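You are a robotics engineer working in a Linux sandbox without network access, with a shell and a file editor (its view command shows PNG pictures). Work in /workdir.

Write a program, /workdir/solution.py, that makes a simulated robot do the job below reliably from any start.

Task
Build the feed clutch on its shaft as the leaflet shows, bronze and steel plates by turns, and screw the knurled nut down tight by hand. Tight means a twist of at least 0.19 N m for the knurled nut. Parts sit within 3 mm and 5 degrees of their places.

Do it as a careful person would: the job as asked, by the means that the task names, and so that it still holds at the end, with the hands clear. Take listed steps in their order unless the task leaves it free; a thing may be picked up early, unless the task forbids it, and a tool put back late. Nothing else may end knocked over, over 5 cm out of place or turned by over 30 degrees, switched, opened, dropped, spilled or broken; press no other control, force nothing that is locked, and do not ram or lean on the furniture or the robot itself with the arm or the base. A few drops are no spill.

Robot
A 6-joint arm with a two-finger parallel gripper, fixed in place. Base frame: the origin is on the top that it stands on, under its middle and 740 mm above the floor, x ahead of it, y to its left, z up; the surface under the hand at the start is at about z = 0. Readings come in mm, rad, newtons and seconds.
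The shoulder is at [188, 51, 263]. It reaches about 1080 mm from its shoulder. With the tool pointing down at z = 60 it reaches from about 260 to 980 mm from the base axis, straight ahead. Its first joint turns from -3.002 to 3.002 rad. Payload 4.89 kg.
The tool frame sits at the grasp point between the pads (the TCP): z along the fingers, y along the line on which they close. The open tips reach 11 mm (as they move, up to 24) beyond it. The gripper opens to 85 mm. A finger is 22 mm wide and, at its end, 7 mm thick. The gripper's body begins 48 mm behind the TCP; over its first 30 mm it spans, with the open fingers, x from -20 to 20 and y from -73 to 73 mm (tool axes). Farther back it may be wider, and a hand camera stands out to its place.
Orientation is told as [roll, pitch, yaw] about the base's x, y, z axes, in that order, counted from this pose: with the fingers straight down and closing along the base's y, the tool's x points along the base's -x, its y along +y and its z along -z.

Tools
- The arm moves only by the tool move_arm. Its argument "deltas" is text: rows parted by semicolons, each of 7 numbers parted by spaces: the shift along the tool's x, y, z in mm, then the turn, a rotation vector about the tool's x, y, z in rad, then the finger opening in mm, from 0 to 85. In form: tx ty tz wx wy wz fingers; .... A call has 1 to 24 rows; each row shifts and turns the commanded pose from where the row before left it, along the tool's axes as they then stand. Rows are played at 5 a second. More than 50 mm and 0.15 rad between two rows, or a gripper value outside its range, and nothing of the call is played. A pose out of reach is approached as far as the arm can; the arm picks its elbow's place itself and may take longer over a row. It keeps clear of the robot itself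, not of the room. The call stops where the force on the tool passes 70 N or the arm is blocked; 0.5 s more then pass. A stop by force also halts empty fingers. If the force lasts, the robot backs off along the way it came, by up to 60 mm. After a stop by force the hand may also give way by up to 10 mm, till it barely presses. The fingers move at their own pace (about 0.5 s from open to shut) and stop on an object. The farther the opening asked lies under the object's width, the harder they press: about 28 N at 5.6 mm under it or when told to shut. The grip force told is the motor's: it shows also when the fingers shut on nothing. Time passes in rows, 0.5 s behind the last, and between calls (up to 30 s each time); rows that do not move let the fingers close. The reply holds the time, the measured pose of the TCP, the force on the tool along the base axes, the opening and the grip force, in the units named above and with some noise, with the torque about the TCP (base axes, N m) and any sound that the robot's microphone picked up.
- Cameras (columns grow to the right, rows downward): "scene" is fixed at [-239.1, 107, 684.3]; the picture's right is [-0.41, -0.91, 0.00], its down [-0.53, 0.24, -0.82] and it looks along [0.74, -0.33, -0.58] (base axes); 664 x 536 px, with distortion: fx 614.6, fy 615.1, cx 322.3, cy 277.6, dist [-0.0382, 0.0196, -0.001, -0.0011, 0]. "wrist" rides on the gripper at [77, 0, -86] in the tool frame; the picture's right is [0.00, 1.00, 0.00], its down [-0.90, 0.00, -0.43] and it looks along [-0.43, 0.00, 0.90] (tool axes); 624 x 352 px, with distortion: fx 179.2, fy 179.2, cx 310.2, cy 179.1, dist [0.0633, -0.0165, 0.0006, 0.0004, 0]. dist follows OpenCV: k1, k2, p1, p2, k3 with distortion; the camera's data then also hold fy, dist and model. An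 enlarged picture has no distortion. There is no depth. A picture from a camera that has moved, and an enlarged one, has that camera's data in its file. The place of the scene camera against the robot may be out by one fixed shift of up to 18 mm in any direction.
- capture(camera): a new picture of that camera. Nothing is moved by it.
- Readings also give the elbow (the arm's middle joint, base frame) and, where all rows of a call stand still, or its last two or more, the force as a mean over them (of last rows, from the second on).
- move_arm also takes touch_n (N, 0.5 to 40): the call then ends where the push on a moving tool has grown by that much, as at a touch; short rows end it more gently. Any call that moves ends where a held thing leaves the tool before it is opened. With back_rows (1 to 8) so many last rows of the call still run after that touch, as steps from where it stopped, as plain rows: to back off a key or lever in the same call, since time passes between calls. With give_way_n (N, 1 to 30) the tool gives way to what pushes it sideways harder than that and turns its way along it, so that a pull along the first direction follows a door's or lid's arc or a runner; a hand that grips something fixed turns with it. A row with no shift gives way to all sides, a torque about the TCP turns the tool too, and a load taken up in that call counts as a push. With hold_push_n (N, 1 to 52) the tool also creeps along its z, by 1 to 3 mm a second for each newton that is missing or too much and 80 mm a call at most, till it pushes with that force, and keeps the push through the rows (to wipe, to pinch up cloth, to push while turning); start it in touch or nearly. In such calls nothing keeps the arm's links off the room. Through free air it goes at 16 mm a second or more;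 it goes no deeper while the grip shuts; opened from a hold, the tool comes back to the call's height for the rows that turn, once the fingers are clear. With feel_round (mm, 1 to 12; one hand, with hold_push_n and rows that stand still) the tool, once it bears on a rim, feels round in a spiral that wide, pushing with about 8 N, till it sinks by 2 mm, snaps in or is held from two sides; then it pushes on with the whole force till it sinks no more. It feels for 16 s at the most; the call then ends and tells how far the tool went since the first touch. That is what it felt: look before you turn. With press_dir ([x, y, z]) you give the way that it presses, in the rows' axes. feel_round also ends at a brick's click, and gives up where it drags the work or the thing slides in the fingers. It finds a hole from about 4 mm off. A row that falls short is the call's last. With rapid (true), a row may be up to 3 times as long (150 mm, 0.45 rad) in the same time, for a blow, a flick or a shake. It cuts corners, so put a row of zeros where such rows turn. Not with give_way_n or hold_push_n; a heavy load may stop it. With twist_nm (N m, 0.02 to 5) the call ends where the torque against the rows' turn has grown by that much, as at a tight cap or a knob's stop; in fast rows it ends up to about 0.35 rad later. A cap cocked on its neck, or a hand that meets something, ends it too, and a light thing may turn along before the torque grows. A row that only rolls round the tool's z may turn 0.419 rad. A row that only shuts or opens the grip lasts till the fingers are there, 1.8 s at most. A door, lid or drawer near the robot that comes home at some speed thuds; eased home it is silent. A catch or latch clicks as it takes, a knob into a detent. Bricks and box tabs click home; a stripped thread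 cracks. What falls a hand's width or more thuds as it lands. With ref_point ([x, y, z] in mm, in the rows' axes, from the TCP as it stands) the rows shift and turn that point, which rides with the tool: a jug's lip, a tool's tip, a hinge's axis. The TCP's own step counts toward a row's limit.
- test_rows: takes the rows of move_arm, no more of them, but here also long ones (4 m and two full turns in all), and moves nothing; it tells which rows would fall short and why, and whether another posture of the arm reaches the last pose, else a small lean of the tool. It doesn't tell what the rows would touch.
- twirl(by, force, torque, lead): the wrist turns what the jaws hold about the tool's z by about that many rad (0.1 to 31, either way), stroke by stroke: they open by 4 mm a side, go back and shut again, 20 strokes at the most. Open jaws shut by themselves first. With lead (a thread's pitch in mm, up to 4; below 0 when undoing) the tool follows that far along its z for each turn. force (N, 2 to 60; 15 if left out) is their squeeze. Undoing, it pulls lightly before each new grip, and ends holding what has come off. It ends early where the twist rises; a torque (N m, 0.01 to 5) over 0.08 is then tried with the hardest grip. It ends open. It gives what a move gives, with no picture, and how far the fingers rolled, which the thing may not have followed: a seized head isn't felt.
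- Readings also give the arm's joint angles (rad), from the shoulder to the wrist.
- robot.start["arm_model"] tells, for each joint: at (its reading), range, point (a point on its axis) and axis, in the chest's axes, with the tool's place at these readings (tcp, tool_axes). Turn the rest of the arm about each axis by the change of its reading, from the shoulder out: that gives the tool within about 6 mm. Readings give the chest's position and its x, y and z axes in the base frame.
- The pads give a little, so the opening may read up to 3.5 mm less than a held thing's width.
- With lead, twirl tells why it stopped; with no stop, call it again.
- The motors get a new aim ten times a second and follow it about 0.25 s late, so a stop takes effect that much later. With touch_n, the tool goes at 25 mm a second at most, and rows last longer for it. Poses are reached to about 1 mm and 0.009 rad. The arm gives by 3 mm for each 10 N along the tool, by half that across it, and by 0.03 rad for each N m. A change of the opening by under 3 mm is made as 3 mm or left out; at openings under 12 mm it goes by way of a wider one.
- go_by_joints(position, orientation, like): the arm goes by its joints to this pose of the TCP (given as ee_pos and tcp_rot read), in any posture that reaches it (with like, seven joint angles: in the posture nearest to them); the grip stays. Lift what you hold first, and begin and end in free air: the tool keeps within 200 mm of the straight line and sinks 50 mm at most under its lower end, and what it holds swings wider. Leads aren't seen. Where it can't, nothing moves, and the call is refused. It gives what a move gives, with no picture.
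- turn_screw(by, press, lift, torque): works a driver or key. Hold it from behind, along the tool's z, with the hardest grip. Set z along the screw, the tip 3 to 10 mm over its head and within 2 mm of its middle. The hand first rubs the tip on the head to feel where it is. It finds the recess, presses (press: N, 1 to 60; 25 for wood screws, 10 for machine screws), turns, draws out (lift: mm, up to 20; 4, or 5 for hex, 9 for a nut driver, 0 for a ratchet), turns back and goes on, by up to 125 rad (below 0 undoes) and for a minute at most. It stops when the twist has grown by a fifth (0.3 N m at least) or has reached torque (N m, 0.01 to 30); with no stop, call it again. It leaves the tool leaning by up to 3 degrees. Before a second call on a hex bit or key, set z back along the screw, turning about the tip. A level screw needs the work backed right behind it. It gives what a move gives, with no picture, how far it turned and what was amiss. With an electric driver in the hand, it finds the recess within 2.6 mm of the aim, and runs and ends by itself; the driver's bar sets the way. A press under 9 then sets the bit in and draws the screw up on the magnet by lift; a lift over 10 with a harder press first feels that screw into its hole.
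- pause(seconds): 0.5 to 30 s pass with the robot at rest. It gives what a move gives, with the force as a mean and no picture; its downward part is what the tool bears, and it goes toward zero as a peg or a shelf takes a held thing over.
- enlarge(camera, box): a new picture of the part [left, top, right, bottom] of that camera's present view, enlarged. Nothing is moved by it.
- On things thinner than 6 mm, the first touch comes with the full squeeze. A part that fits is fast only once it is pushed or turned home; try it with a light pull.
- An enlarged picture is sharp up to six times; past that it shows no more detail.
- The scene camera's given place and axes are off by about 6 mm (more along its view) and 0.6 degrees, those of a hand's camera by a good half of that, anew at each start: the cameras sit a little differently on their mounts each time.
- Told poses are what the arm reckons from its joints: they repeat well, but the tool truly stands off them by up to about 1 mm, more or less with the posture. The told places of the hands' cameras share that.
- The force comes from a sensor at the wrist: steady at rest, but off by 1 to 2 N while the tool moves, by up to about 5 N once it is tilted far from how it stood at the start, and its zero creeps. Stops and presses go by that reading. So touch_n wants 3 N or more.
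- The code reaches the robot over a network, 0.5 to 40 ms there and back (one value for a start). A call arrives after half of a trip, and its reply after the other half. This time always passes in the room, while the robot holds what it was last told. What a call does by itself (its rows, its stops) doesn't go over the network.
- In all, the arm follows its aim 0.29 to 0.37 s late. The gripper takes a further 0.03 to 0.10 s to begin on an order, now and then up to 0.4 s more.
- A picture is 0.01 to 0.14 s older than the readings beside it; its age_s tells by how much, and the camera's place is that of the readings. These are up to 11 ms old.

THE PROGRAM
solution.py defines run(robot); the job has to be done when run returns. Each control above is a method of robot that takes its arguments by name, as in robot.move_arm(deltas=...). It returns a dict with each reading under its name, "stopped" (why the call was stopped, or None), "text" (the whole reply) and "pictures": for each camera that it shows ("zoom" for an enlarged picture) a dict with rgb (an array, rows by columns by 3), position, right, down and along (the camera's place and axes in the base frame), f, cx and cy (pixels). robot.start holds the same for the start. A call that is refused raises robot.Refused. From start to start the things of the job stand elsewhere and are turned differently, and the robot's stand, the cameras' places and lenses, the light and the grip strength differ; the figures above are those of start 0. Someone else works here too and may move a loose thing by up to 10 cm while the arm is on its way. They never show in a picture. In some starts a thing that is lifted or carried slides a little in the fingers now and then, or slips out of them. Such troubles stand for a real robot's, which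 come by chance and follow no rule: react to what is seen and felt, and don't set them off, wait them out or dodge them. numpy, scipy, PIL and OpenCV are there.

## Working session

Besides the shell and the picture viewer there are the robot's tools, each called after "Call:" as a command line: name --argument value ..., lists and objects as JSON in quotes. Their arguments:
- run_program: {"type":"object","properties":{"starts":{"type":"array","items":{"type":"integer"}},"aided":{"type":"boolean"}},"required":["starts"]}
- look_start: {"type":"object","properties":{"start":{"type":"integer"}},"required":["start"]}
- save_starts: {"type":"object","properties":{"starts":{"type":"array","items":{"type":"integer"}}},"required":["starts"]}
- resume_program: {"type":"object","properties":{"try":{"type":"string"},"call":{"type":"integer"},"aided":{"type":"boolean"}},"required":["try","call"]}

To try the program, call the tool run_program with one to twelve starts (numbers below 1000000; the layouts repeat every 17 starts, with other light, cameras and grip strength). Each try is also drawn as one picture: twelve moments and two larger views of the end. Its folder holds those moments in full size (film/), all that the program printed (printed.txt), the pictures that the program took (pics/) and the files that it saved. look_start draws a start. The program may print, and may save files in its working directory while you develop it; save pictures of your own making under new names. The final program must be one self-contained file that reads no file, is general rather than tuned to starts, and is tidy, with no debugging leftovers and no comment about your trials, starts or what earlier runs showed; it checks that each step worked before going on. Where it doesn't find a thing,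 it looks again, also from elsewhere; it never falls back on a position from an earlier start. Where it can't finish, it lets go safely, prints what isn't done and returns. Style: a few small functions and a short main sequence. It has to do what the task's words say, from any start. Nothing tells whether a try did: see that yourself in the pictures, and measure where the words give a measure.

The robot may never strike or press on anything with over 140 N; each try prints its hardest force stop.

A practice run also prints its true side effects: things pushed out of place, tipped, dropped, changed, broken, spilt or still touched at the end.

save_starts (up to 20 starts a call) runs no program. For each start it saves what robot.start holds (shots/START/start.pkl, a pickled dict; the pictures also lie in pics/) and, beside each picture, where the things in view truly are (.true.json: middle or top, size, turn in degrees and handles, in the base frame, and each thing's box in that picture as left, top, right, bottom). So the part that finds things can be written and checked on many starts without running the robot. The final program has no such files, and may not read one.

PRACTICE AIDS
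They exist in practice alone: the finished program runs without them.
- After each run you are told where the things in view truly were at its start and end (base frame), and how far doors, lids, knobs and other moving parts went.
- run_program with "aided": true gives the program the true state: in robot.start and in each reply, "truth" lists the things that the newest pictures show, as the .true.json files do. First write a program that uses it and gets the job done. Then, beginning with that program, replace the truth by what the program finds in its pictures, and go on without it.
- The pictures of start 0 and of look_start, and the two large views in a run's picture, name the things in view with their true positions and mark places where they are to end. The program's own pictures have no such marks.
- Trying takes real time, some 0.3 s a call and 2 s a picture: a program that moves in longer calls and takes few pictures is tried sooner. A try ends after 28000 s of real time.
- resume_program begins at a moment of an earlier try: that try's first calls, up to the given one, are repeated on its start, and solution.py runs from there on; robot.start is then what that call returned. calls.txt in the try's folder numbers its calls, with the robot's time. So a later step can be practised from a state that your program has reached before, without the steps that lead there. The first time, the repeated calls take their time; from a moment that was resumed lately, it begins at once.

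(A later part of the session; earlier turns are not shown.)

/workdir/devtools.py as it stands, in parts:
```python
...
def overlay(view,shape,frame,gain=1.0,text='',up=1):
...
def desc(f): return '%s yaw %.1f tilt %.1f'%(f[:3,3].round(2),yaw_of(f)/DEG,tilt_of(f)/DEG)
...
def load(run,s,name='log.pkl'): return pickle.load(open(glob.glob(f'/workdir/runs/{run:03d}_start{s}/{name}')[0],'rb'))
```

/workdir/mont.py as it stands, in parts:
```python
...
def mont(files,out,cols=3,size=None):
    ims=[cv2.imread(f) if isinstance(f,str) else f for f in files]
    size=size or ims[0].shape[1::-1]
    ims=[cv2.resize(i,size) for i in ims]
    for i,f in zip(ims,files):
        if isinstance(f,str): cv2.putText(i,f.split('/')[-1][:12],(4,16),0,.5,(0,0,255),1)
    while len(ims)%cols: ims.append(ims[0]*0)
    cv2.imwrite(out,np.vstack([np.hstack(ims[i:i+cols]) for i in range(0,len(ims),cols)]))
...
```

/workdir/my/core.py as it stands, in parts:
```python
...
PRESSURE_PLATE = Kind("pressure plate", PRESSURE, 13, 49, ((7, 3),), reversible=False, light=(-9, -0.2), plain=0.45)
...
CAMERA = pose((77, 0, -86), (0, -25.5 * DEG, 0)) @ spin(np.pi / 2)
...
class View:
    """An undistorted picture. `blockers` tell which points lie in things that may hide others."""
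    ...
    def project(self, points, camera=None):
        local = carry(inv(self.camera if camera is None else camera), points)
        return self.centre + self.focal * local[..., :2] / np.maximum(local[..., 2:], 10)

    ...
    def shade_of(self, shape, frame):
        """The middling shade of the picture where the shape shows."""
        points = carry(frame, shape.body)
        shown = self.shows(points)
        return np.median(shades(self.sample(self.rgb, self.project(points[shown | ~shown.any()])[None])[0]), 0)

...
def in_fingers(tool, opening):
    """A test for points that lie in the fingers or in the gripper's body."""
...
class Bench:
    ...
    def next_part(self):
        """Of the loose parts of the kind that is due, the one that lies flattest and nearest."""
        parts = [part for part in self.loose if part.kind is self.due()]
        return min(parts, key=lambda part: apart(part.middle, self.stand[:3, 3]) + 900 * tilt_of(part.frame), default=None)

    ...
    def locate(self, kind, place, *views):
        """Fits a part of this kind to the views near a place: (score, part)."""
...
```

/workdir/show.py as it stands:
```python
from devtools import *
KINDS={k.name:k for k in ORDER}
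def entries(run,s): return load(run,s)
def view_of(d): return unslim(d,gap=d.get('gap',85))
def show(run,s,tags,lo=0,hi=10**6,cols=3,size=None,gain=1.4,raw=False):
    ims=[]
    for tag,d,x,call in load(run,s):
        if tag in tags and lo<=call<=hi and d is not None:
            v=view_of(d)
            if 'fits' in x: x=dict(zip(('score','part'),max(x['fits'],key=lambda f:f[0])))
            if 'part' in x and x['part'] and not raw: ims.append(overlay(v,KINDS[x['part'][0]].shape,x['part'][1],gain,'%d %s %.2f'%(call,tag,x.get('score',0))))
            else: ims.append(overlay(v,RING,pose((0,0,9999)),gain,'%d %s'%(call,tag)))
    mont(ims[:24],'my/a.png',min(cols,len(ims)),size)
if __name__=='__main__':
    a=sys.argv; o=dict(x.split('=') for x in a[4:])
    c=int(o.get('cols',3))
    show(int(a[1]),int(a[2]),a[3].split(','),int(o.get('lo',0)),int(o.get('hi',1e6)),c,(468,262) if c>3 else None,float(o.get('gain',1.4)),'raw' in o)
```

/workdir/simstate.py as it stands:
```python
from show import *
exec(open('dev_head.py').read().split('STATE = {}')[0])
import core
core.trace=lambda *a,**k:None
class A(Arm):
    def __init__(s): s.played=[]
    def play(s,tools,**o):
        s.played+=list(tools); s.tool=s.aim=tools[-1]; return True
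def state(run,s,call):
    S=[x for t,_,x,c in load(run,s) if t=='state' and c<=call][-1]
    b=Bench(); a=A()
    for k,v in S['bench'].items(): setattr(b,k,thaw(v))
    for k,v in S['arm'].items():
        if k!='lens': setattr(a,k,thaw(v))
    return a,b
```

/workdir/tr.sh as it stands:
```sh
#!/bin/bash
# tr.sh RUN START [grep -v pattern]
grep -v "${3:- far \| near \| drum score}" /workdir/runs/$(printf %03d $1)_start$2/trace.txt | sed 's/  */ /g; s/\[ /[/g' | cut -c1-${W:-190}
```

View /workdir/my/a.png

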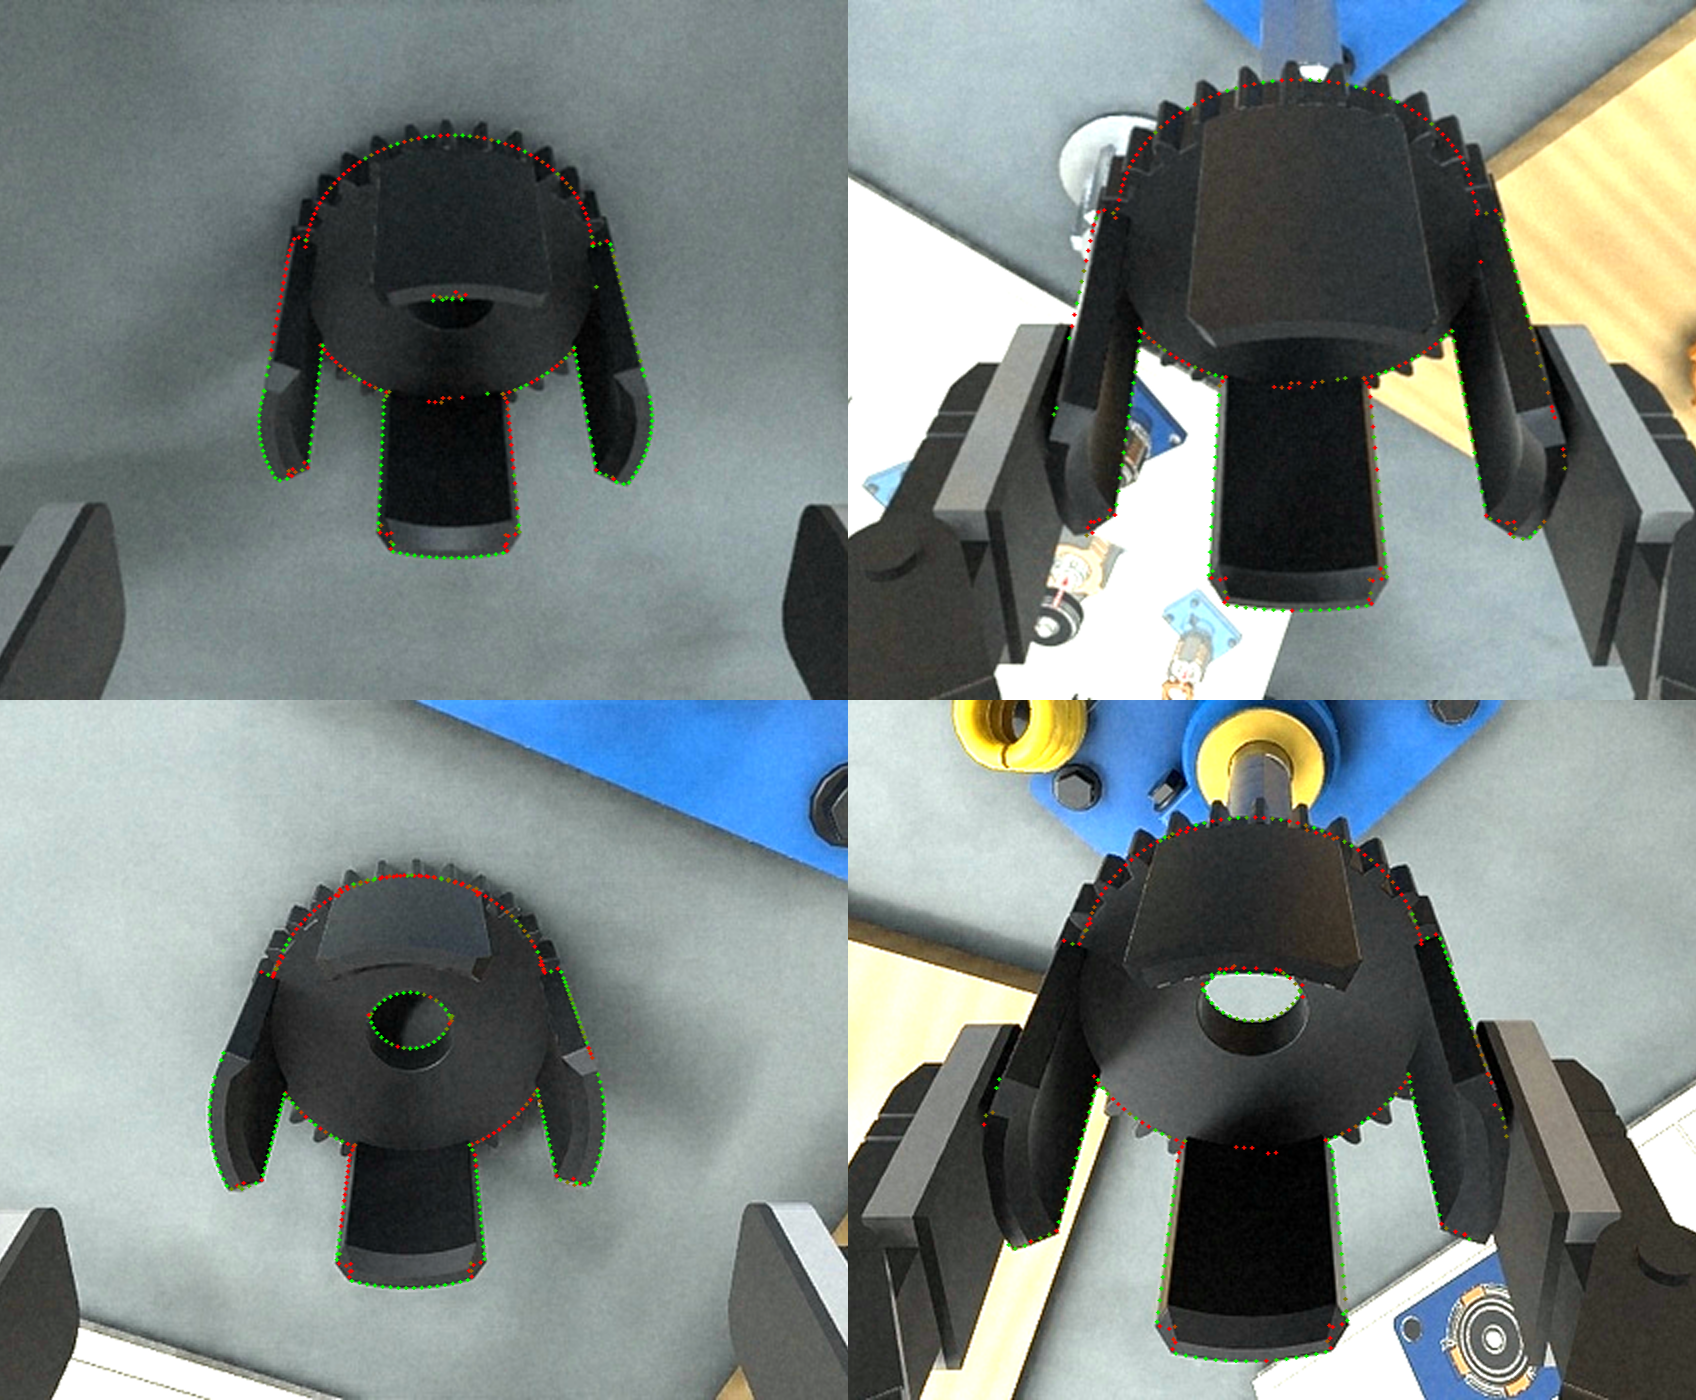

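```bash
cd /workdir && ls runs/029_start9/pics | grep png | tr '\n' ' '; ls -la runs/029_start9/log.pkl; ./tr.sh 29 4 zzz | grep -n -i "spring\|setback\|survey" | head -30; ./tr.sh 29 15 zzz | grep -n -i "pressure\|setback\|survey\| ! " | head -40
```

```text
000_scene.png 000_wrist.png 002_zoom.png 005_zoom.png 006_zoom.png 007_zoom.png 009_zoom.png 010_zoom.png 011_zoom.png 014_zoom.png 015_zoom.png 016_zoom.png 018_zoom.png 019_zoom.png 020_zoom.png 023_zoom.png 024_zoom.png 026_zoom.png 027_zoom.png 030_zoom.png 031_zoom.png 033_zoom.png 034_zoom.png 037_zoom.png 038_zoom.png 039_zoom.png 040_zoom.png 041_zoom.png 042_zoom.png 043_zoom.png 044_zoom.png 045_zoom.png 046_zoom.png 047_zoom.png 050_zoom.png 051_zoom.png 052_zoom.png 053_zoom.png 054_zoom.png 055_zoom.png 056_zoom.png 057_zoom.png 058_zoom.png 059_zoom.png 062_zoom.png 063_zoom.png 064_zoom.png 065_zoom.png 066_zoom.png 067_zoom.png 068_zoom.png 070_zoom.png 071_zoom.png 072_zoom.png 074_zoom.png 075_zoom.png 077_zoom.png 079_zoom.png 087_zoom.png 094_zoom.png 097_zoom.png 099_zoom.png 103_zoom.png 104_zoom.png 105_zoom.png 108_zoom.png 109_zoom.png 111_zoom.png 112_zoom.png 114_zoom.png 115_zoom.png 118_zoom.png 119_zoom.png 121_zoom.png 122_zoom.png 124_zoom.png 125_zoom.png 128_zoom.png 129_zoom.png 130_zoom.png 131_zoom.png 134_zoom.png 135_zoom.png 137_zoom.png 138_zoom.png 140_zoom.png 141_zoom.png 144_zoom.png 145_zoom.png 148_zoom.png 151_zoom.png 153_zoom.png 156_zoom.png 157_zoom.png 158_zoom.png 159_zoom.png 160_zoom.png 161_zoom.png 162_zoom.png 163_zoom.png 164_zoom.png 165_zoom.png 167_zoom.png 168_zoom.png 169_zoom.png 170_zoom.png 171_zoom.png 173_zoom.png 174_zoom.png 175_zoom.png 176_zoom.png 178_zoom.png 179_zoom.png 180_zoom.png 181_zoom.png 182_zoom.png 183_zoom.png 184_zoom.png 186_zoom.png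 187_zoom.png 188_zoom.png 189_zoom.png 192_zoom.png 194_zoom.png 198_zoom.png 199_zoom.png 200_zoom.png 202_zoom.png 203_zoom.png 206_zoom.png 207_zoom.png 209_zoom.png 210_zoom.png 212_zoom.png 213_zoom.png 215_zoom.png 216_zoom.png 218_zoom.png 219_zoom.png 220_zoom.png 223_zoom.png 224_zoom.png 225_zoom.png 226_zoom.png 228_zoom.png 229_zoom.png 231_zoom.png 232_zoom.png 235_zoom.png 236_zoom.png 238_zoom.png 239_zoom.png 242_zoom.png 244_zoom.png 247_zoom.png 249_zoom.png 250_zoom.png 251_zoom.png 252_zoom.png 253_zoom.png 254_zoom.png 255_zoom.png 256_zoom.png 257_zoom.png 258_zoom.png 259_zoom.png 262_zoom.png 263_zoom.png 264_zoom.png 265_zoom.png 266_zoom.png 267_zoom.png 268_zoom.png 269_zoom.png 270_zoom.png 272_zoom.png 273_zoom.png 274_zoom.png 275_zoom.png 276_zoom.png 277_zoom.png 278_zoom.png 280_zoom.png 281_zoom.png 282_zoom.png 283_zoom.png 286_zoom.png 288_zoom.png 291_zoom.png 292_zoom.png 293_zoom.png 296_zoom.png 297_zoom.png 299_zoom.png 300_zoom.png 302_zoom.png 303_zoom.png 305_zoom.png 306_zoom.png 308_zoom.png 309_zoom.png 311_zoom.png 312_zoom.png 314_zoom.png 315_zoom.png 316_zoom.png 319_zoom.png 320_zoom.png 322_zoom.png 323_zoom.png 325_zoom.png 326_zoom.png 328_zoom.png 329_zoom.png 332_zoom.png 335_zoom.png 337_zoom.png 339_zoom.png 340_zoom.png 341_zoom.png 342_zoom.png 343_zoom.png 344_zoom.png 345_zoom.png 347_zoom.png 348_zoom.png 349_zoom.png 350_zoom.png 352_zoom.png 353_zoom.png 354_zoom.png 355_zoom.png 356_zoom.png 357_zoom.png 358_zoom.png 359_zoom.png 360_zoom.png 362_zoom.png 363_zoom.png 364_zoom.png 365_zoom.png 366_zoom.png 367_zoom.png 368_zoom.png 370_zoom.png 371_zoom.png 372_zoom.png 373_zoom.png -rw-r--r-- 1 agent agent 3392067 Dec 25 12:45 runs/029_start9/log.pkl
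2:65 survey missing=[]
118:335 far score=0.61 part=clutch spring [121.5 -228.6 0. ] yaw 4.3 tilt 0.0
119:337 near score=0.00 part=clutch spring [128.1 -207.6 0. ] yaw -0.4 tilt 0.0
120:337 setback why=the clutch spring has moved
121:374 survey missing=['clutch spring']
122:374 setback why=the clutch spring is nowhere to be seen
123:377 seated score=0.21 part=clutch spring [521.3 -275.4 95.7] yaw 0.9 tilt 2.3 off=[-0.02 0.23 1.98]
124:379 seated score=0.15 part=clutch spring [521.4 -275.6 94.7] yaw 0.2 tilt 0.1 off=[0.05 -0.02 1.02]
125:381 seated score=0.15 part=clutch spring [521.4 -275.6 94.7] yaw 0.2 tilt 0.2 off=[0.04 -0.05 1.04]
126:421 survey missing=['clutch spring']
127:421 setback why=the clutch spring is nowhere to be seen
128:424 seated score=0.21 part=clutch spring [521.7 -275.3 94.8] yaw 1.5 tilt 1.8 off=[0.35 0.27 1.07]
129:426 seated score=0.14 part=clutch spring [521.4 -275.6 94.9] yaw 0.2 tilt 0.2 off=[0.08 -0.02 1.17]
130:428 seated score=0.16 part=clutch spring [521.4 -275.6 94.5] yaw -0.0 tilt 0.2 off=[0.06 -0.02 0.78]
131:468 survey missing=['clutch spring']
132:468 setback why=the clutch spring is nowhere to be seen
133:471 seated score=0.13 part=clutch spring [521.4 -275.6 94.8] yaw 0.2 tilt 0.2 off=[0.04 -0.02 1.06]
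134:473 seated score=0.22 part=clutch spring [521.6 -275.9 96.2] yaw -1.5 tilt 1.7 off=[0.24 -0.35 2.5 ]
135:475 seated score=0.15 part=clutch spring [521.3 -275.6 94.2] yaw 0.0 tilt 0.1 off=[0.01 -0.03 0.53]
136:514 survey missing=['clutch spring']
137:514 setback why=the clutch spring is nowhere to be seen
138:517 seated score=0.19 part=clutch spring [521.4 -275.4 96.4] yaw 0.5 tilt 1.9 off=[0.11 0.16 2.69]
139:519 seated score=0.16 part=clutch spring [521.4 -275.6 94.9] yaw 0.1 tilt 0.3 off=[0.08 -0.01 1.24]
140:521 seated score=0.17 part=clutch spring [521.4 -275.6 94.5] yaw -0.0 tilt 0.1 off=[0.05 -0.03 0.79]
141:561 survey missing=['clutch spring']
142:561 setback why=the clutch spring is nowhere to be seen
143:564 seated score=0.14 part=clutch spring [521.3 -275.6 94.8] yaw 0.1 tilt 0.1 off=[0.01 -0.02 1.06]
144:566 seated score=0.21 part=clutch spring [521.6 -275.8 93.8] yaw -0.8 tilt 2.6 off=[0.27 -0.21 0.11]
145:568 seated score=0.18 part=clutch spring [521.4 -275.6 94.7] yaw 0.2 tilt 0.2 off=[0.02 -0.06 1.03]
146:607 survey missing=['clutch spring']
2:67 survey missing=[]
17:105 setback why=the splined hub has moved
18:113 survey missing=[]
20:116 setback why=the splined hub is no longer where it was seen
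21:134 survey missing=[]
48:202 ! move_arm t=262 F=[0.1, 0.1, 0.1] gap=60.8 stopped in row 1: the force on the tool passed its limit at 70 N (the readings are from after the stop); the commanded pose is now the measure
100:333 far score=0.00 part=pressure plate [436.2 1.3 14. ] yaw -3.6 tilt 0.0
101:333 setback why=the pressure plate is no longer where it was seen
102:380 survey missing=['pressure plate']
103:380 setback why=the pressure plate is nowhere to be seen
104:383 seated score=0.28 part=pressure plate [252.1 207.8 86.2] yaw -43.7 tilt 21.2 off=[0.42 -0.58 5.54]
105:385 seated score=0.23 part=pressure plate [251.7 207.7 85.7] yaw -47.3 tilt 17.0 off=[0.05 -0.69 5.02]
106:387 seated score=0.15 part=pressure plate [251.8 208.5 81.8] yaw -45.0 tilt 0.2 off=[0.08 0.1 1.06]
107:397 survey missing=[]
108:399 far score=0.00 part=pressure plate [436.1 1.4 14. ] yaw -3.5 tilt 0.0
109:399 setback why=the pressure plate is no longer where it was seen
110:447 survey missing=['pressure plate']
111:447 setback why=the pressure plate is nowhere to be seen
112:450 seated score=0.29 part=pressure plate [251.9 207.8 86.2] yaw -43.3 tilt 21.0 off=[0.18 -0.66 5.51]
113:452 seated score=0.22 part=pressure plate [251.5 208.1 85.7] yaw -46.3 tilt 17.0 off=[-0.14 -0.36 4.96]
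114:454 seated score=0.24 part=pressure plate [251.8 207.8 87.3] yaw -49.1 tilt 15.2 off=[0.13 -0.64 6.56]
115:464 survey missing=[]
116:466 far score=0.00 part=pressure plate [436.1 1.3 14. ] yaw -2.7 tilt 0.0
117:466 setback why=the pressure plate is no longer where it was seen
118:514 survey missing=['pressure plate']
119:514 setback why=the pressure plate is nowhere to be seen
120:517 seated score=0.28 part=pressure plate [252. 207.8 86.4] yaw -43.0 tilt 21.7 off=[0.3 -0.59 5.66]
121:519 seated score=0.23 part=pressure plate [251.7 207.9 85.5] yaw -47.2 tilt 17.1 off=[-0.01 -0.51 4.77]
122:521 seated score=0.15 part=pressure plate [251.5 208.5 79.3] yaw -44.9 tilt 0.1 off=[-0.14 0.07 -1.42]
123:531 survey missing=[]
```

```bash
cd /workdir && cat > salvage.py <<'E'
import pickle,sys,glob
for f in glob.glob('runs/029_*/log.pkl'):
    try: pickle.load(open(f,'rb')); continue
    except Exception: pass
    u=pickle._Unpickler(open(f,'rb'))
    try: u.load()
    except Exception as e: pass
    items=[x for st in u.metastack+[u.stack] for x in st if isinstance(x,tuple) and len(x)==4 and isinstance(x[0],str) and isinstance(x[3],int)]
    print(f,len(items),items[-1][0],items[-1][3])
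    pickle.dump(items,open(f,'wb'))
E
python3 salvage.py; python3 show.py 29 9 far,near lo=84 hi=90 cols=2
```

```text
runs/029_start4/log.pkl 206 far 335
runs/029_start10/log.pkl 155 state 260
runs/029_start6/log.pkl 61 far 86
runs/029_start3/log.pkl 162 far 265
runs/029_start8/log.pkl 158 far 250
runs/029_start5/log.pkl 57 far 83
runs/029_start9/log.pkl 60 far 85
runs/029_start15/log.pkl 68 far 103
```

View /workdir/my/a.png

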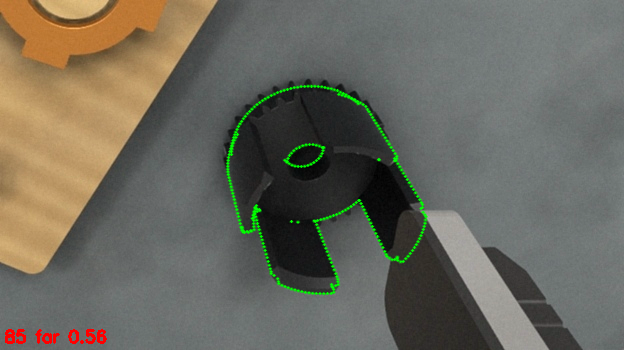

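```bash
cd /workdir && cat runs/029_start9/pics/094_zoom.json; cat > pv.py <<'E'
from simstate import *
import re,os
def picview(run,s,call,arm):
    d=f'runs/{run:03d}_start{s}'
    calls=[l.split() for l in open(d+'/calls.txt') if l[0].isdigit()]
    n=sum(1 for c in calls if int(c[0])<=call and c[-1]=='enlarge')
    f=sorted(glob.glob(d+'/pics/*_zoom.png'),key=lambda f:int(os.path.basename(f).split('_')[0]))[n-1]
    J=json.load(open(f[:-3]+'json')); J['rgb']=cv2.imread(f)[:,:,::-1]
    v=View(J,arm.mount_error); v.tool=v.told@inv(CAMERA); v.blockers=[in_fingers(v.tool,85)]
    return v
E
cat > t31.py <<'E'
from pv import *
a,b=state(29,9,84)
far,near=picview(29,9,85,a),picview(29,9,87,a)
p=b.next_part(); print(p.kind.name,desc(p.frame))
ims=[]
for vs in ([far],[near],[near,far]):
    s,q=b.locate(p.kind,p.middle,*vs); print(s,desc(q.frame))
    ims+=[overlay(v,p.kind.shape,q.frame,1.4,'%.2f'%s) for v in vs]
mont(ims,'my/a.png',2,None)
print(desc(near.tool),near.tool[:3,2])
E
python3 t31.py
```

```text
{"position": [557.7, -211.4, 228.2], "right": [0.705, 0.7091, -0.0112], "down": [0.5987, -0.5866, 0.5455], "along": [0.3801, -0.3914, -0.838], "f": 472.1, "cx": 308.9, "cy": 175.4, "age_s": 0.046}clutch drum [1040.35 -250.1     0.  ] yaw 73.4 tilt 0.0
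0.5598310572781305 [1039.75 -250.67    0.  ] yaw 73.0 tilt 0.0
0.4884693412109197 [1038.51 -249.72    0.  ] yaw 72.7 tilt 0.0
0.25269811248745677 [1036.99 -248.32    0.  ] yaw 80.5 tilt 0.0
[1020.95 -229.26   80.8 ] yaw -47.3 tilt 148.1 [ 0.35 -0.39 -0.85]
```

View /workdir/my/a.png

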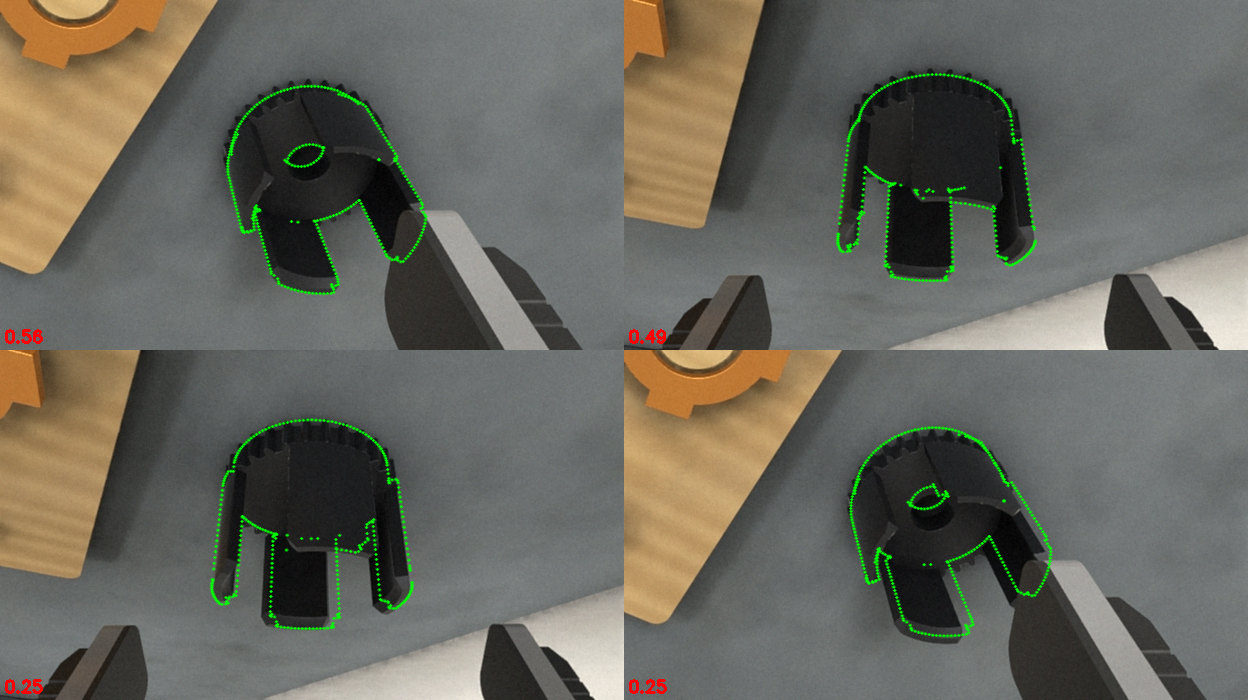

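```bash
cd /workdir && cat > t31.py <<'E'
from pv import *
ims=[]
a,b=state(29,4,334)
far,near=picview(29,4,335,a),picview(29,4,337,a)
p=b.next_part(); print(p.kind.name,desc(p.frame))
for vs in ([far],[near]):
    s,q=b.locate(p.kind,p.middle,*vs); print(s,desc(q.frame), vs[0].shade_of(p.kind.shape,p.frame)-b.grey)
    ims+=[overlay(v,p.kind.shape,q.frame,1.4,'%.2f'%s) for v in vs]
print(desc(near.tool),near.tool[:3,2])
a,b=state(29,15,100)
p=[p for p in b.loose if p.kind is PRESSURE_PLATE][0]
for c in (333,399):
    v=picview(29,15,c,a); s,q=b.locate(p.kind,p.middle,v); print(s,desc(q.frame), v.shade_of(p.kind.shape,p.frame)-b.grey,b.grey)
    ims+=[overlay(v,p.kind.shape,q.frame,1.0,'%.2f'%s)]
mont(ims,'my/a.png',2,None)
E
python3 t31.py; ./tr.sh 29 15 zzz | sed -n 40,56p | cut -c1-300; W=400 ./tr.sh 29 10 zzz | grep -B6 -A4 "70 N"
```

```text
clutch spring [ 121.77 -228.6     0.  ] yaw 0.7 tilt 0.0
0.6074353789345364 [ 121.46 -228.59    0.  ] yaw 4.3 tilt 0.0 [-0.23  0.24  1.32]
0.0 [ 124.06 -227.13    9.81] yaw -113.3 tilt 46.0 [-0.25 -0.01 -0.01]
[ 156.25 -245.46   59.33] yaw -25.9 tilt 140.0 [-0.58  0.28 -0.77]
0.0 [436.22   1.26  14.  ] yaw -3.6 tilt 0.0 [0.1  0.03 0.  ] [ 4.42 -0.06  0.01]
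0.0 [436.08   1.41  14.  ] yaw -3.6 tilt 0.0 [0.1  0.03 0.  ] [ 4.42 -0.06  0.01]
187 seated score=0.72 part=steel plate [251.7 208.1 55.4] yaw -45.0 tilt 0.4 off=[0.01 -0.33 -0.11]
187 drum score=0.57 yaw=-45.68
189 far score=0.87 part=bronze plate [54. 353.2 24. ] yaw 36.8 tilt 0.0
191 near score=0.87 part=bronze plate [54. 353.1 24. ] yaw 36.8 tilt 0.0
194 gripped gap=60.80 off=[-0.11 0.08 0.15] lean=0.00
197 held score=0.89 part=bronze plate [251.9 208.7 145.3] yaw 44.5 tilt 0.1 expected=[251.8 208.5 145.5]
200 lowered short=1.36 at=[-0. -0.11 70.66]
201 pressed turn=0 short=-0.54
202 ! move_arm t=262 F=[0.1, 0.1, 0.1] gap=60.8 stopped in row 1: the force on the tool passed its limit at 70 N (the readings are from after the stop); the commanded pose is now the measure
202 lowered short=-0.54 at=[-0.25 -0.31 68.76]
206 seated score=0.69 part=bronze plate [251.6 208.1 57.3] yaw -45.9 tilt 0.6 off=[-0.12 -0.28 -0.99]
208 far score=0.81 part=steel plate [319. -52.3 24. ] yaw -3.2 tilt 0.0
210 near score=0.79 part=steel plate [319.1 -52.4 24. ] yaw -3.1 tilt 0.0
213 gripped gap=49.90 off=[0.18 -0.29 -0.22] lean=8.00
216 put part=steel plate [235.5 420.5 16.5] yaw 89.9 tilt 0.1 stop=stopped in row 11: the force on the tool
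220 far score=0.77 part=steel plate [230.9 420.5 24. ] yaw 29.9 tilt 0.0
222 near score=0.74 part=steel plate [235.5 420.7 14. ] yaw 29.7 tilt 0.0
248 gripped gap=60.70 off=[-0.04 -0.21 0.45] lean=0.00
251 held score=0.87 part=bronze plate [569.4 -324.3 144.8] yaw 0.6 tilt 0.5 expected=[569.6 -323.9 145.1]
256 lowered short=-0.53 at=[-0.25 0.52 70.87]
260 seated score=0.68 part=bronze plate [570.2 -324.6 71.4] yaw 179.9 tilt 0.4 off=[-0.04 0.34 0.5 ]
262 far score=0.75 part=steel plate [279.3 -184.1 24. ] yaw 24.2 tilt 0.0
264 near score=0.75 part=steel plate [279.3 -184.2 24. ] yaw 84.1 tilt 0.0
267 ! move_arm t=337 F=[2.4, -1.0, 5.7] gap=10.3 stopped in row 1: the force on the tool passed its limit at 70 N (the readings are from after the stop); the commanded pose is now the measured one
267 gripped gap=10.30 off=[-0.9 0.58 11.7 ] lean=0.00
269 setback why=the fingers did not close on the steel plate
323 survey missing=['steel plate']
323 setback why=the steel plate is nowhere to be seen
```

View /workdir/my/a.png

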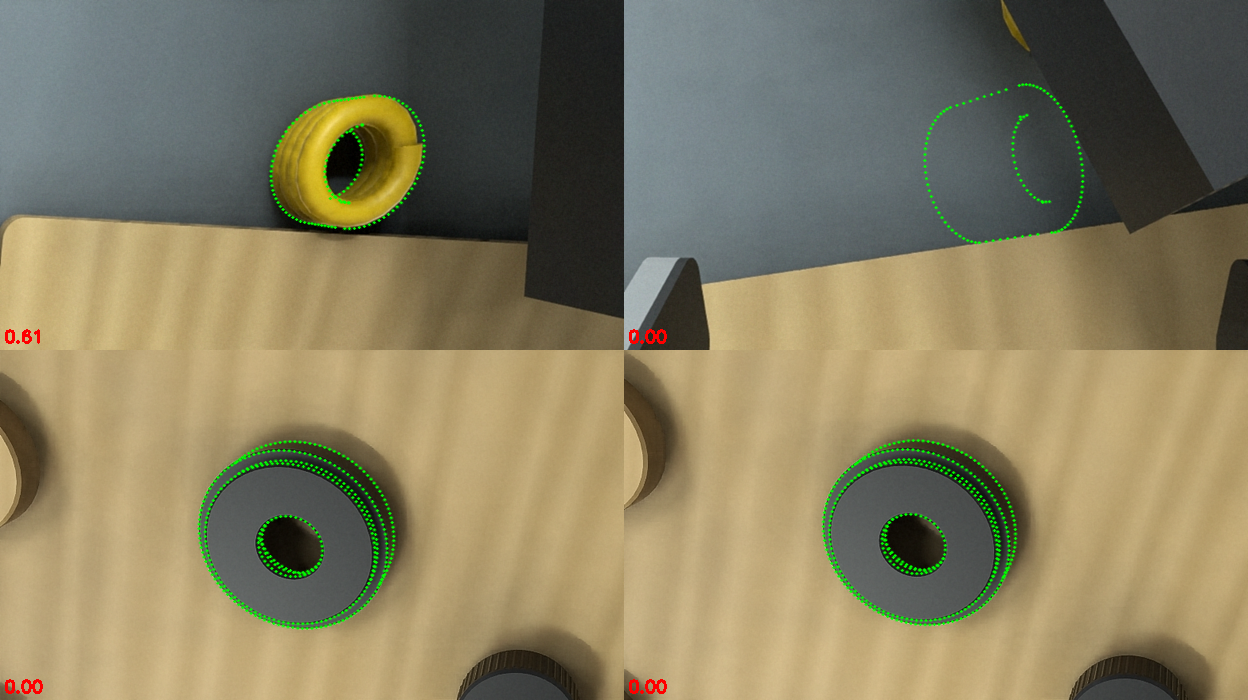

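```bash
cd /workdir && ./tr.sh 29 10 zzz | sed -n '/^262/,/^400/p' | head -30; cat > t31.py <<'E'
from pv import *
ims=[]
a,b=state(29,10,260)
p=b.next_part(); print(p.kind.name,desc(p.frame))
for c in (262,264):
    v=picview(29,10,c,a); s,q=b.locate(p.kind,p.middle,v); print(s,desc(q.frame))
    ims+=[overlay(v,p.kind.shape,q.frame,1.0,'%.2f'%s)]
calls=[l.split() for l in open('runs/029_start10/calls.txt') if l[0].isdigit()]
for c in [int(c[0]) for c in calls if c[-1]=='enlarge' and 269<int(c[0])<330]:
    v=picview(29,10,c,a); px=v.project(p.middle)
    if (px>40).all() and (px<v.size-40).all() and len(ims)<6: ims.append(overlay(v,p.kind.shape,p.frame,1.0,str(c)))
mont(ims,'my/a.png',2,None)
E
python3 t31.py
```

```text
262 far score=0.75 part=steel plate [279.3 -184.1 24. ] yaw 24.2 tilt 0.0
264 near score=0.75 part=steel plate [279.3 -184.2 24. ] yaw 84.1 tilt 0.0
267 ! move_arm t=337 F=[2.4, -1.0, 5.7] gap=10.3 stopped in row 1: the force on the tool passed its limit at 70 N (the readings are from after the stop); the commanded pose is now the measur
267 gripped gap=10.30 off=[-0.9 0.58 11.7 ] lean=0.00
269 setback why=the fingers did not close on the steel plate
323 survey missing=['steel plate']
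323 setback why=the steel plate is nowhere to be seen
326 seated score=0.32 part=steel plate [570. -324.9 72.6] yaw 177.9 tilt 0.0 off=[-0.21 -0.01 -1.85]
328 seated score=0.31 part=steel plate [570.2 -324.8 73.4] yaw 179.6 tilt 0.0 off=[-0.03 0.08 -1.01]
330 seated score=0.42 part=steel plate [570.3 -324.8 72.6] yaw -179.5 tilt 16.2 off=[0.06 0.15 -1.77]
346 survey missing=[]
348 far score=0.76 part=steel plate [295.1 -185.5 22.5] yaw 24.8 tilt 20.6
350 near score=0.55 part=steel plate [295.5 -185.8 22.1] yaw 24.6 tilt 19.8
353 gripped gap=49.90 off=[0.27 -0.8 -0.02] lean=0.00
355 ! move_arm t=426 F=[0.3, -0.9, -0.4] gap=0.0 heard: thud | stopped in row 5: the held thing left the tool; the commanded pose is now the measured one
355 setback why=the steel plate slipped out of the fingers
360 survey missing=[]
362 far score=0.78 part=steel plate [299.9 -184.7 21.9] yaw 25.3 tilt 19.1
364 near score=0.79 part=steel plate [299.6 -185. 22. ] yaw 85.2 tilt 19.6
367 gripped gap=49.90 off=[0.01 0.32 -0.16] lean=0.00
370 held score=0.72 part=steel plate [571. -325.5 145.1] yaw 60.7 tilt 0.8 expected=[570.3 -325.1 145.3]
372 lowered short=-0.57 at=[0.36 -0.53 85.83]
376 seated score=0.70 part=steel plate [570.1 -324.8 75.3] yaw -178.9 tilt 0.2 off=[-0.09 0.15 0.95]
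376 drum score=0.45 yaw=-179.79
378 far score=0.83 part=bronze plate [857.3 -153.4 24. ] yaw -4.2 tilt 0.0
380 near score=0.83 part=bronze plate [857.2 -153.6 24. ] yaw -4.2 tilt 0.0
383 gripped gap=60.70 off=[0.12 -0.27 -0.15] lean=0.00
386 held score=0.86 part=bronze plate [570.2 -324.9 144.7] yaw -0.1 tilt 1.1 expected=[569.7 -324.6 144.8]
388 lowered short=-0.60 at=[0.16 0.63 77.1 ]
392 seated score=0.74 part=bronze plate [569.9 -324.1 77.8] yaw -179.4 tilt 0.4 off=[-0.32 0.8 0.63]
steel plate [ 279.5  -183.94   24.  ] yaw 24.3 tilt 0.0
0.750206676178009 [ 279.33 -184.15   24.  ] yaw 24.2 tilt 0.0
0.7549037021102069 [ 279.26 -184.2    24.  ] yaw 24.4 tilt 0.0
```

View /workdir/my/a.png

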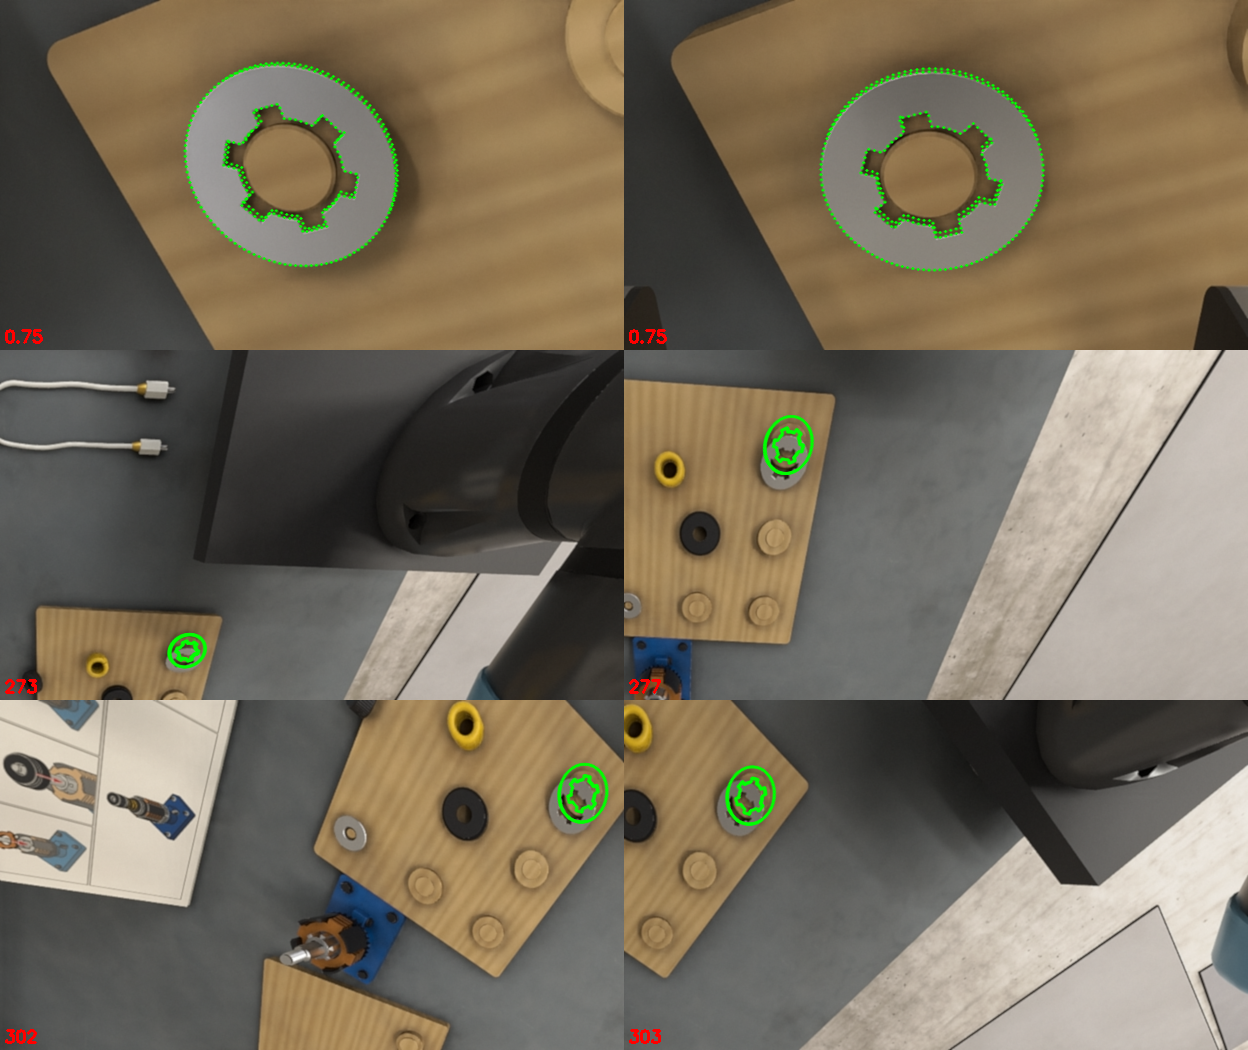

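```bash
cd /workdir && for s in 1 2 3 4 5 6 8 10 13 15; do echo "== $s"; ./tr.sh 29 $s zzz | grep -E "setback|seated score=0.[3-9].*(steel|bronze).*tilt ([5-9]|[1-9][0-9])\.|seated.*(steel|bronze).*off=.* ([4-9]|[1-9][0-9])\.[0-9]* ?\]" | sed 's/score=//; s/part=//; s/yaw.*tilt/tilt/; s/why=//' | cut -c1-110; done
```

```text
== 1
== 2
223 seated 0.75 steel plate [570. -324.6 86.4] tilt 19.7 off=[0.19 0.17 18.27]
== 3
169 seated 0.86 steel plate [569.9 -324.8 87.4] tilt 17.2 off=[-0.24 0.87 31.87]
272 setback the steel plate slipped out of the fingers
333 seated 0.85 steel plate [568.8 -325.6 87.4] tilt 17.6 off=[-1.35 0.08 12.98]
== 4
189 seated 0.83 steel plate [520.6 -274.9 87.6] tilt 17.4 off=[-0.75 0.7 25.79]
337 setback the clutch spring has moved
374 setback the clutch spring is nowhere to be seen
421 setback the clutch spring is nowhere to be seen
468 setback the clutch spring is nowhere to be seen
514 setback the clutch spring is nowhere to be seen
561 setback the clutch spring is nowhere to be seen
607 setback the clutch spring is nowhere to be seen
== 5
85 setback the clutch drum has moved
157 setback the steel plate slipped out of the fingers
188 seated 0.77 steel plate [470. -325.2 87.5] tilt 18.5 off=[-0.28 0.54 32.01]
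224 seated 0.75 steel plate [470.7 -325.5 89.5] tilt 16.4 off=[0.44 0.24 34. ]
308 setback the steel plate slipped out of the fingers
323 setback the fingers did not close on the steel plate
475 setback the steel plate is nowhere to be seen
478 seated 0.43 steel plate [469.7 -325.6 73.1] tilt 16.1 off=[-0.55 0.16 -1.28]
480 seated 0.41 steel plate [469.8 -326. 73.7] tilt 17.2 off=[-0.45 -0.27 -0.71]
511 setback the fingers did not close on the steel plate
570 setback the steel plate is nowhere to be seen
573 seated 0.40 steel plate [469.8 -325.6 72.5] tilt 16.0 off=[-0.41 0.11 -1.93]
575 seated 0.41 steel plate [469.8 -326.2 74. ] tilt 17.0 off=[-0.49 -0.46 -0.43]
== 6
88 setback the clutch drum has moved
126 setback the clutch drum is nowhere to be seen
220 setback the splined hub slipped out of the fingers
245 setback the bronze plate slipped out of the fingers
287 setback the steel plate did not come up
344 seated 0.83 steel plate [569.1 -325.4 86.7] tilt 15.6 off=[-0.83 0.23 24.95]
475 seated 0.80 steel plate [569.2 -325.5 87. ] tilt 16.8 off=[-0.81 0.14 12.62]
509 setback the pressure plate slipped out of the fingers
== 8
151 seated 0.80 steel plate [620.1 -273.8 87.9] tilt 15.0 off=[-1.19 0.76 32.36]
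236 seated 0.78 steel plate [620. -273.5 87.6] tilt 16.0 off=[-1.3 1.04 19.47]
252 setback the bronze plate has moved
375 setback the bronze plate is nowhere to be seen
382 seated 0.38 bronze plate [621.5 -275. 78.3] tilt 14.0 off=[0.21 -0.45 1.1 ]
== 10
269 setback the fingers did not close on the steel plate
323 setback the steel plate is nowhere to be seen
330 seated 0.42 steel plate [570.3 -324.8 72.6] tilt 16.2 off=[0.06 0.15 -1.77]
355 setback the steel plate slipped out of the fingers
== 13
== 15
105 setback the splined hub has moved
116 setback the splined hub is no longer where it was seen
305 seated 0.76 steel plate [251.4 208.3 86.8] tilt 18.9 off=[-0.31 -0.12 12.42]
333 setback the pressure plate is no longer where it was seen
380 setback the pressure plate is nowhere to be seen
399 setback the pressure plate is no longer where it was seen
447 setback the pressure plate is nowhere to be seen
466 setback the pressure plate is no longer where it was seen
514 setback the pressure plate is nowhere to be seen
```

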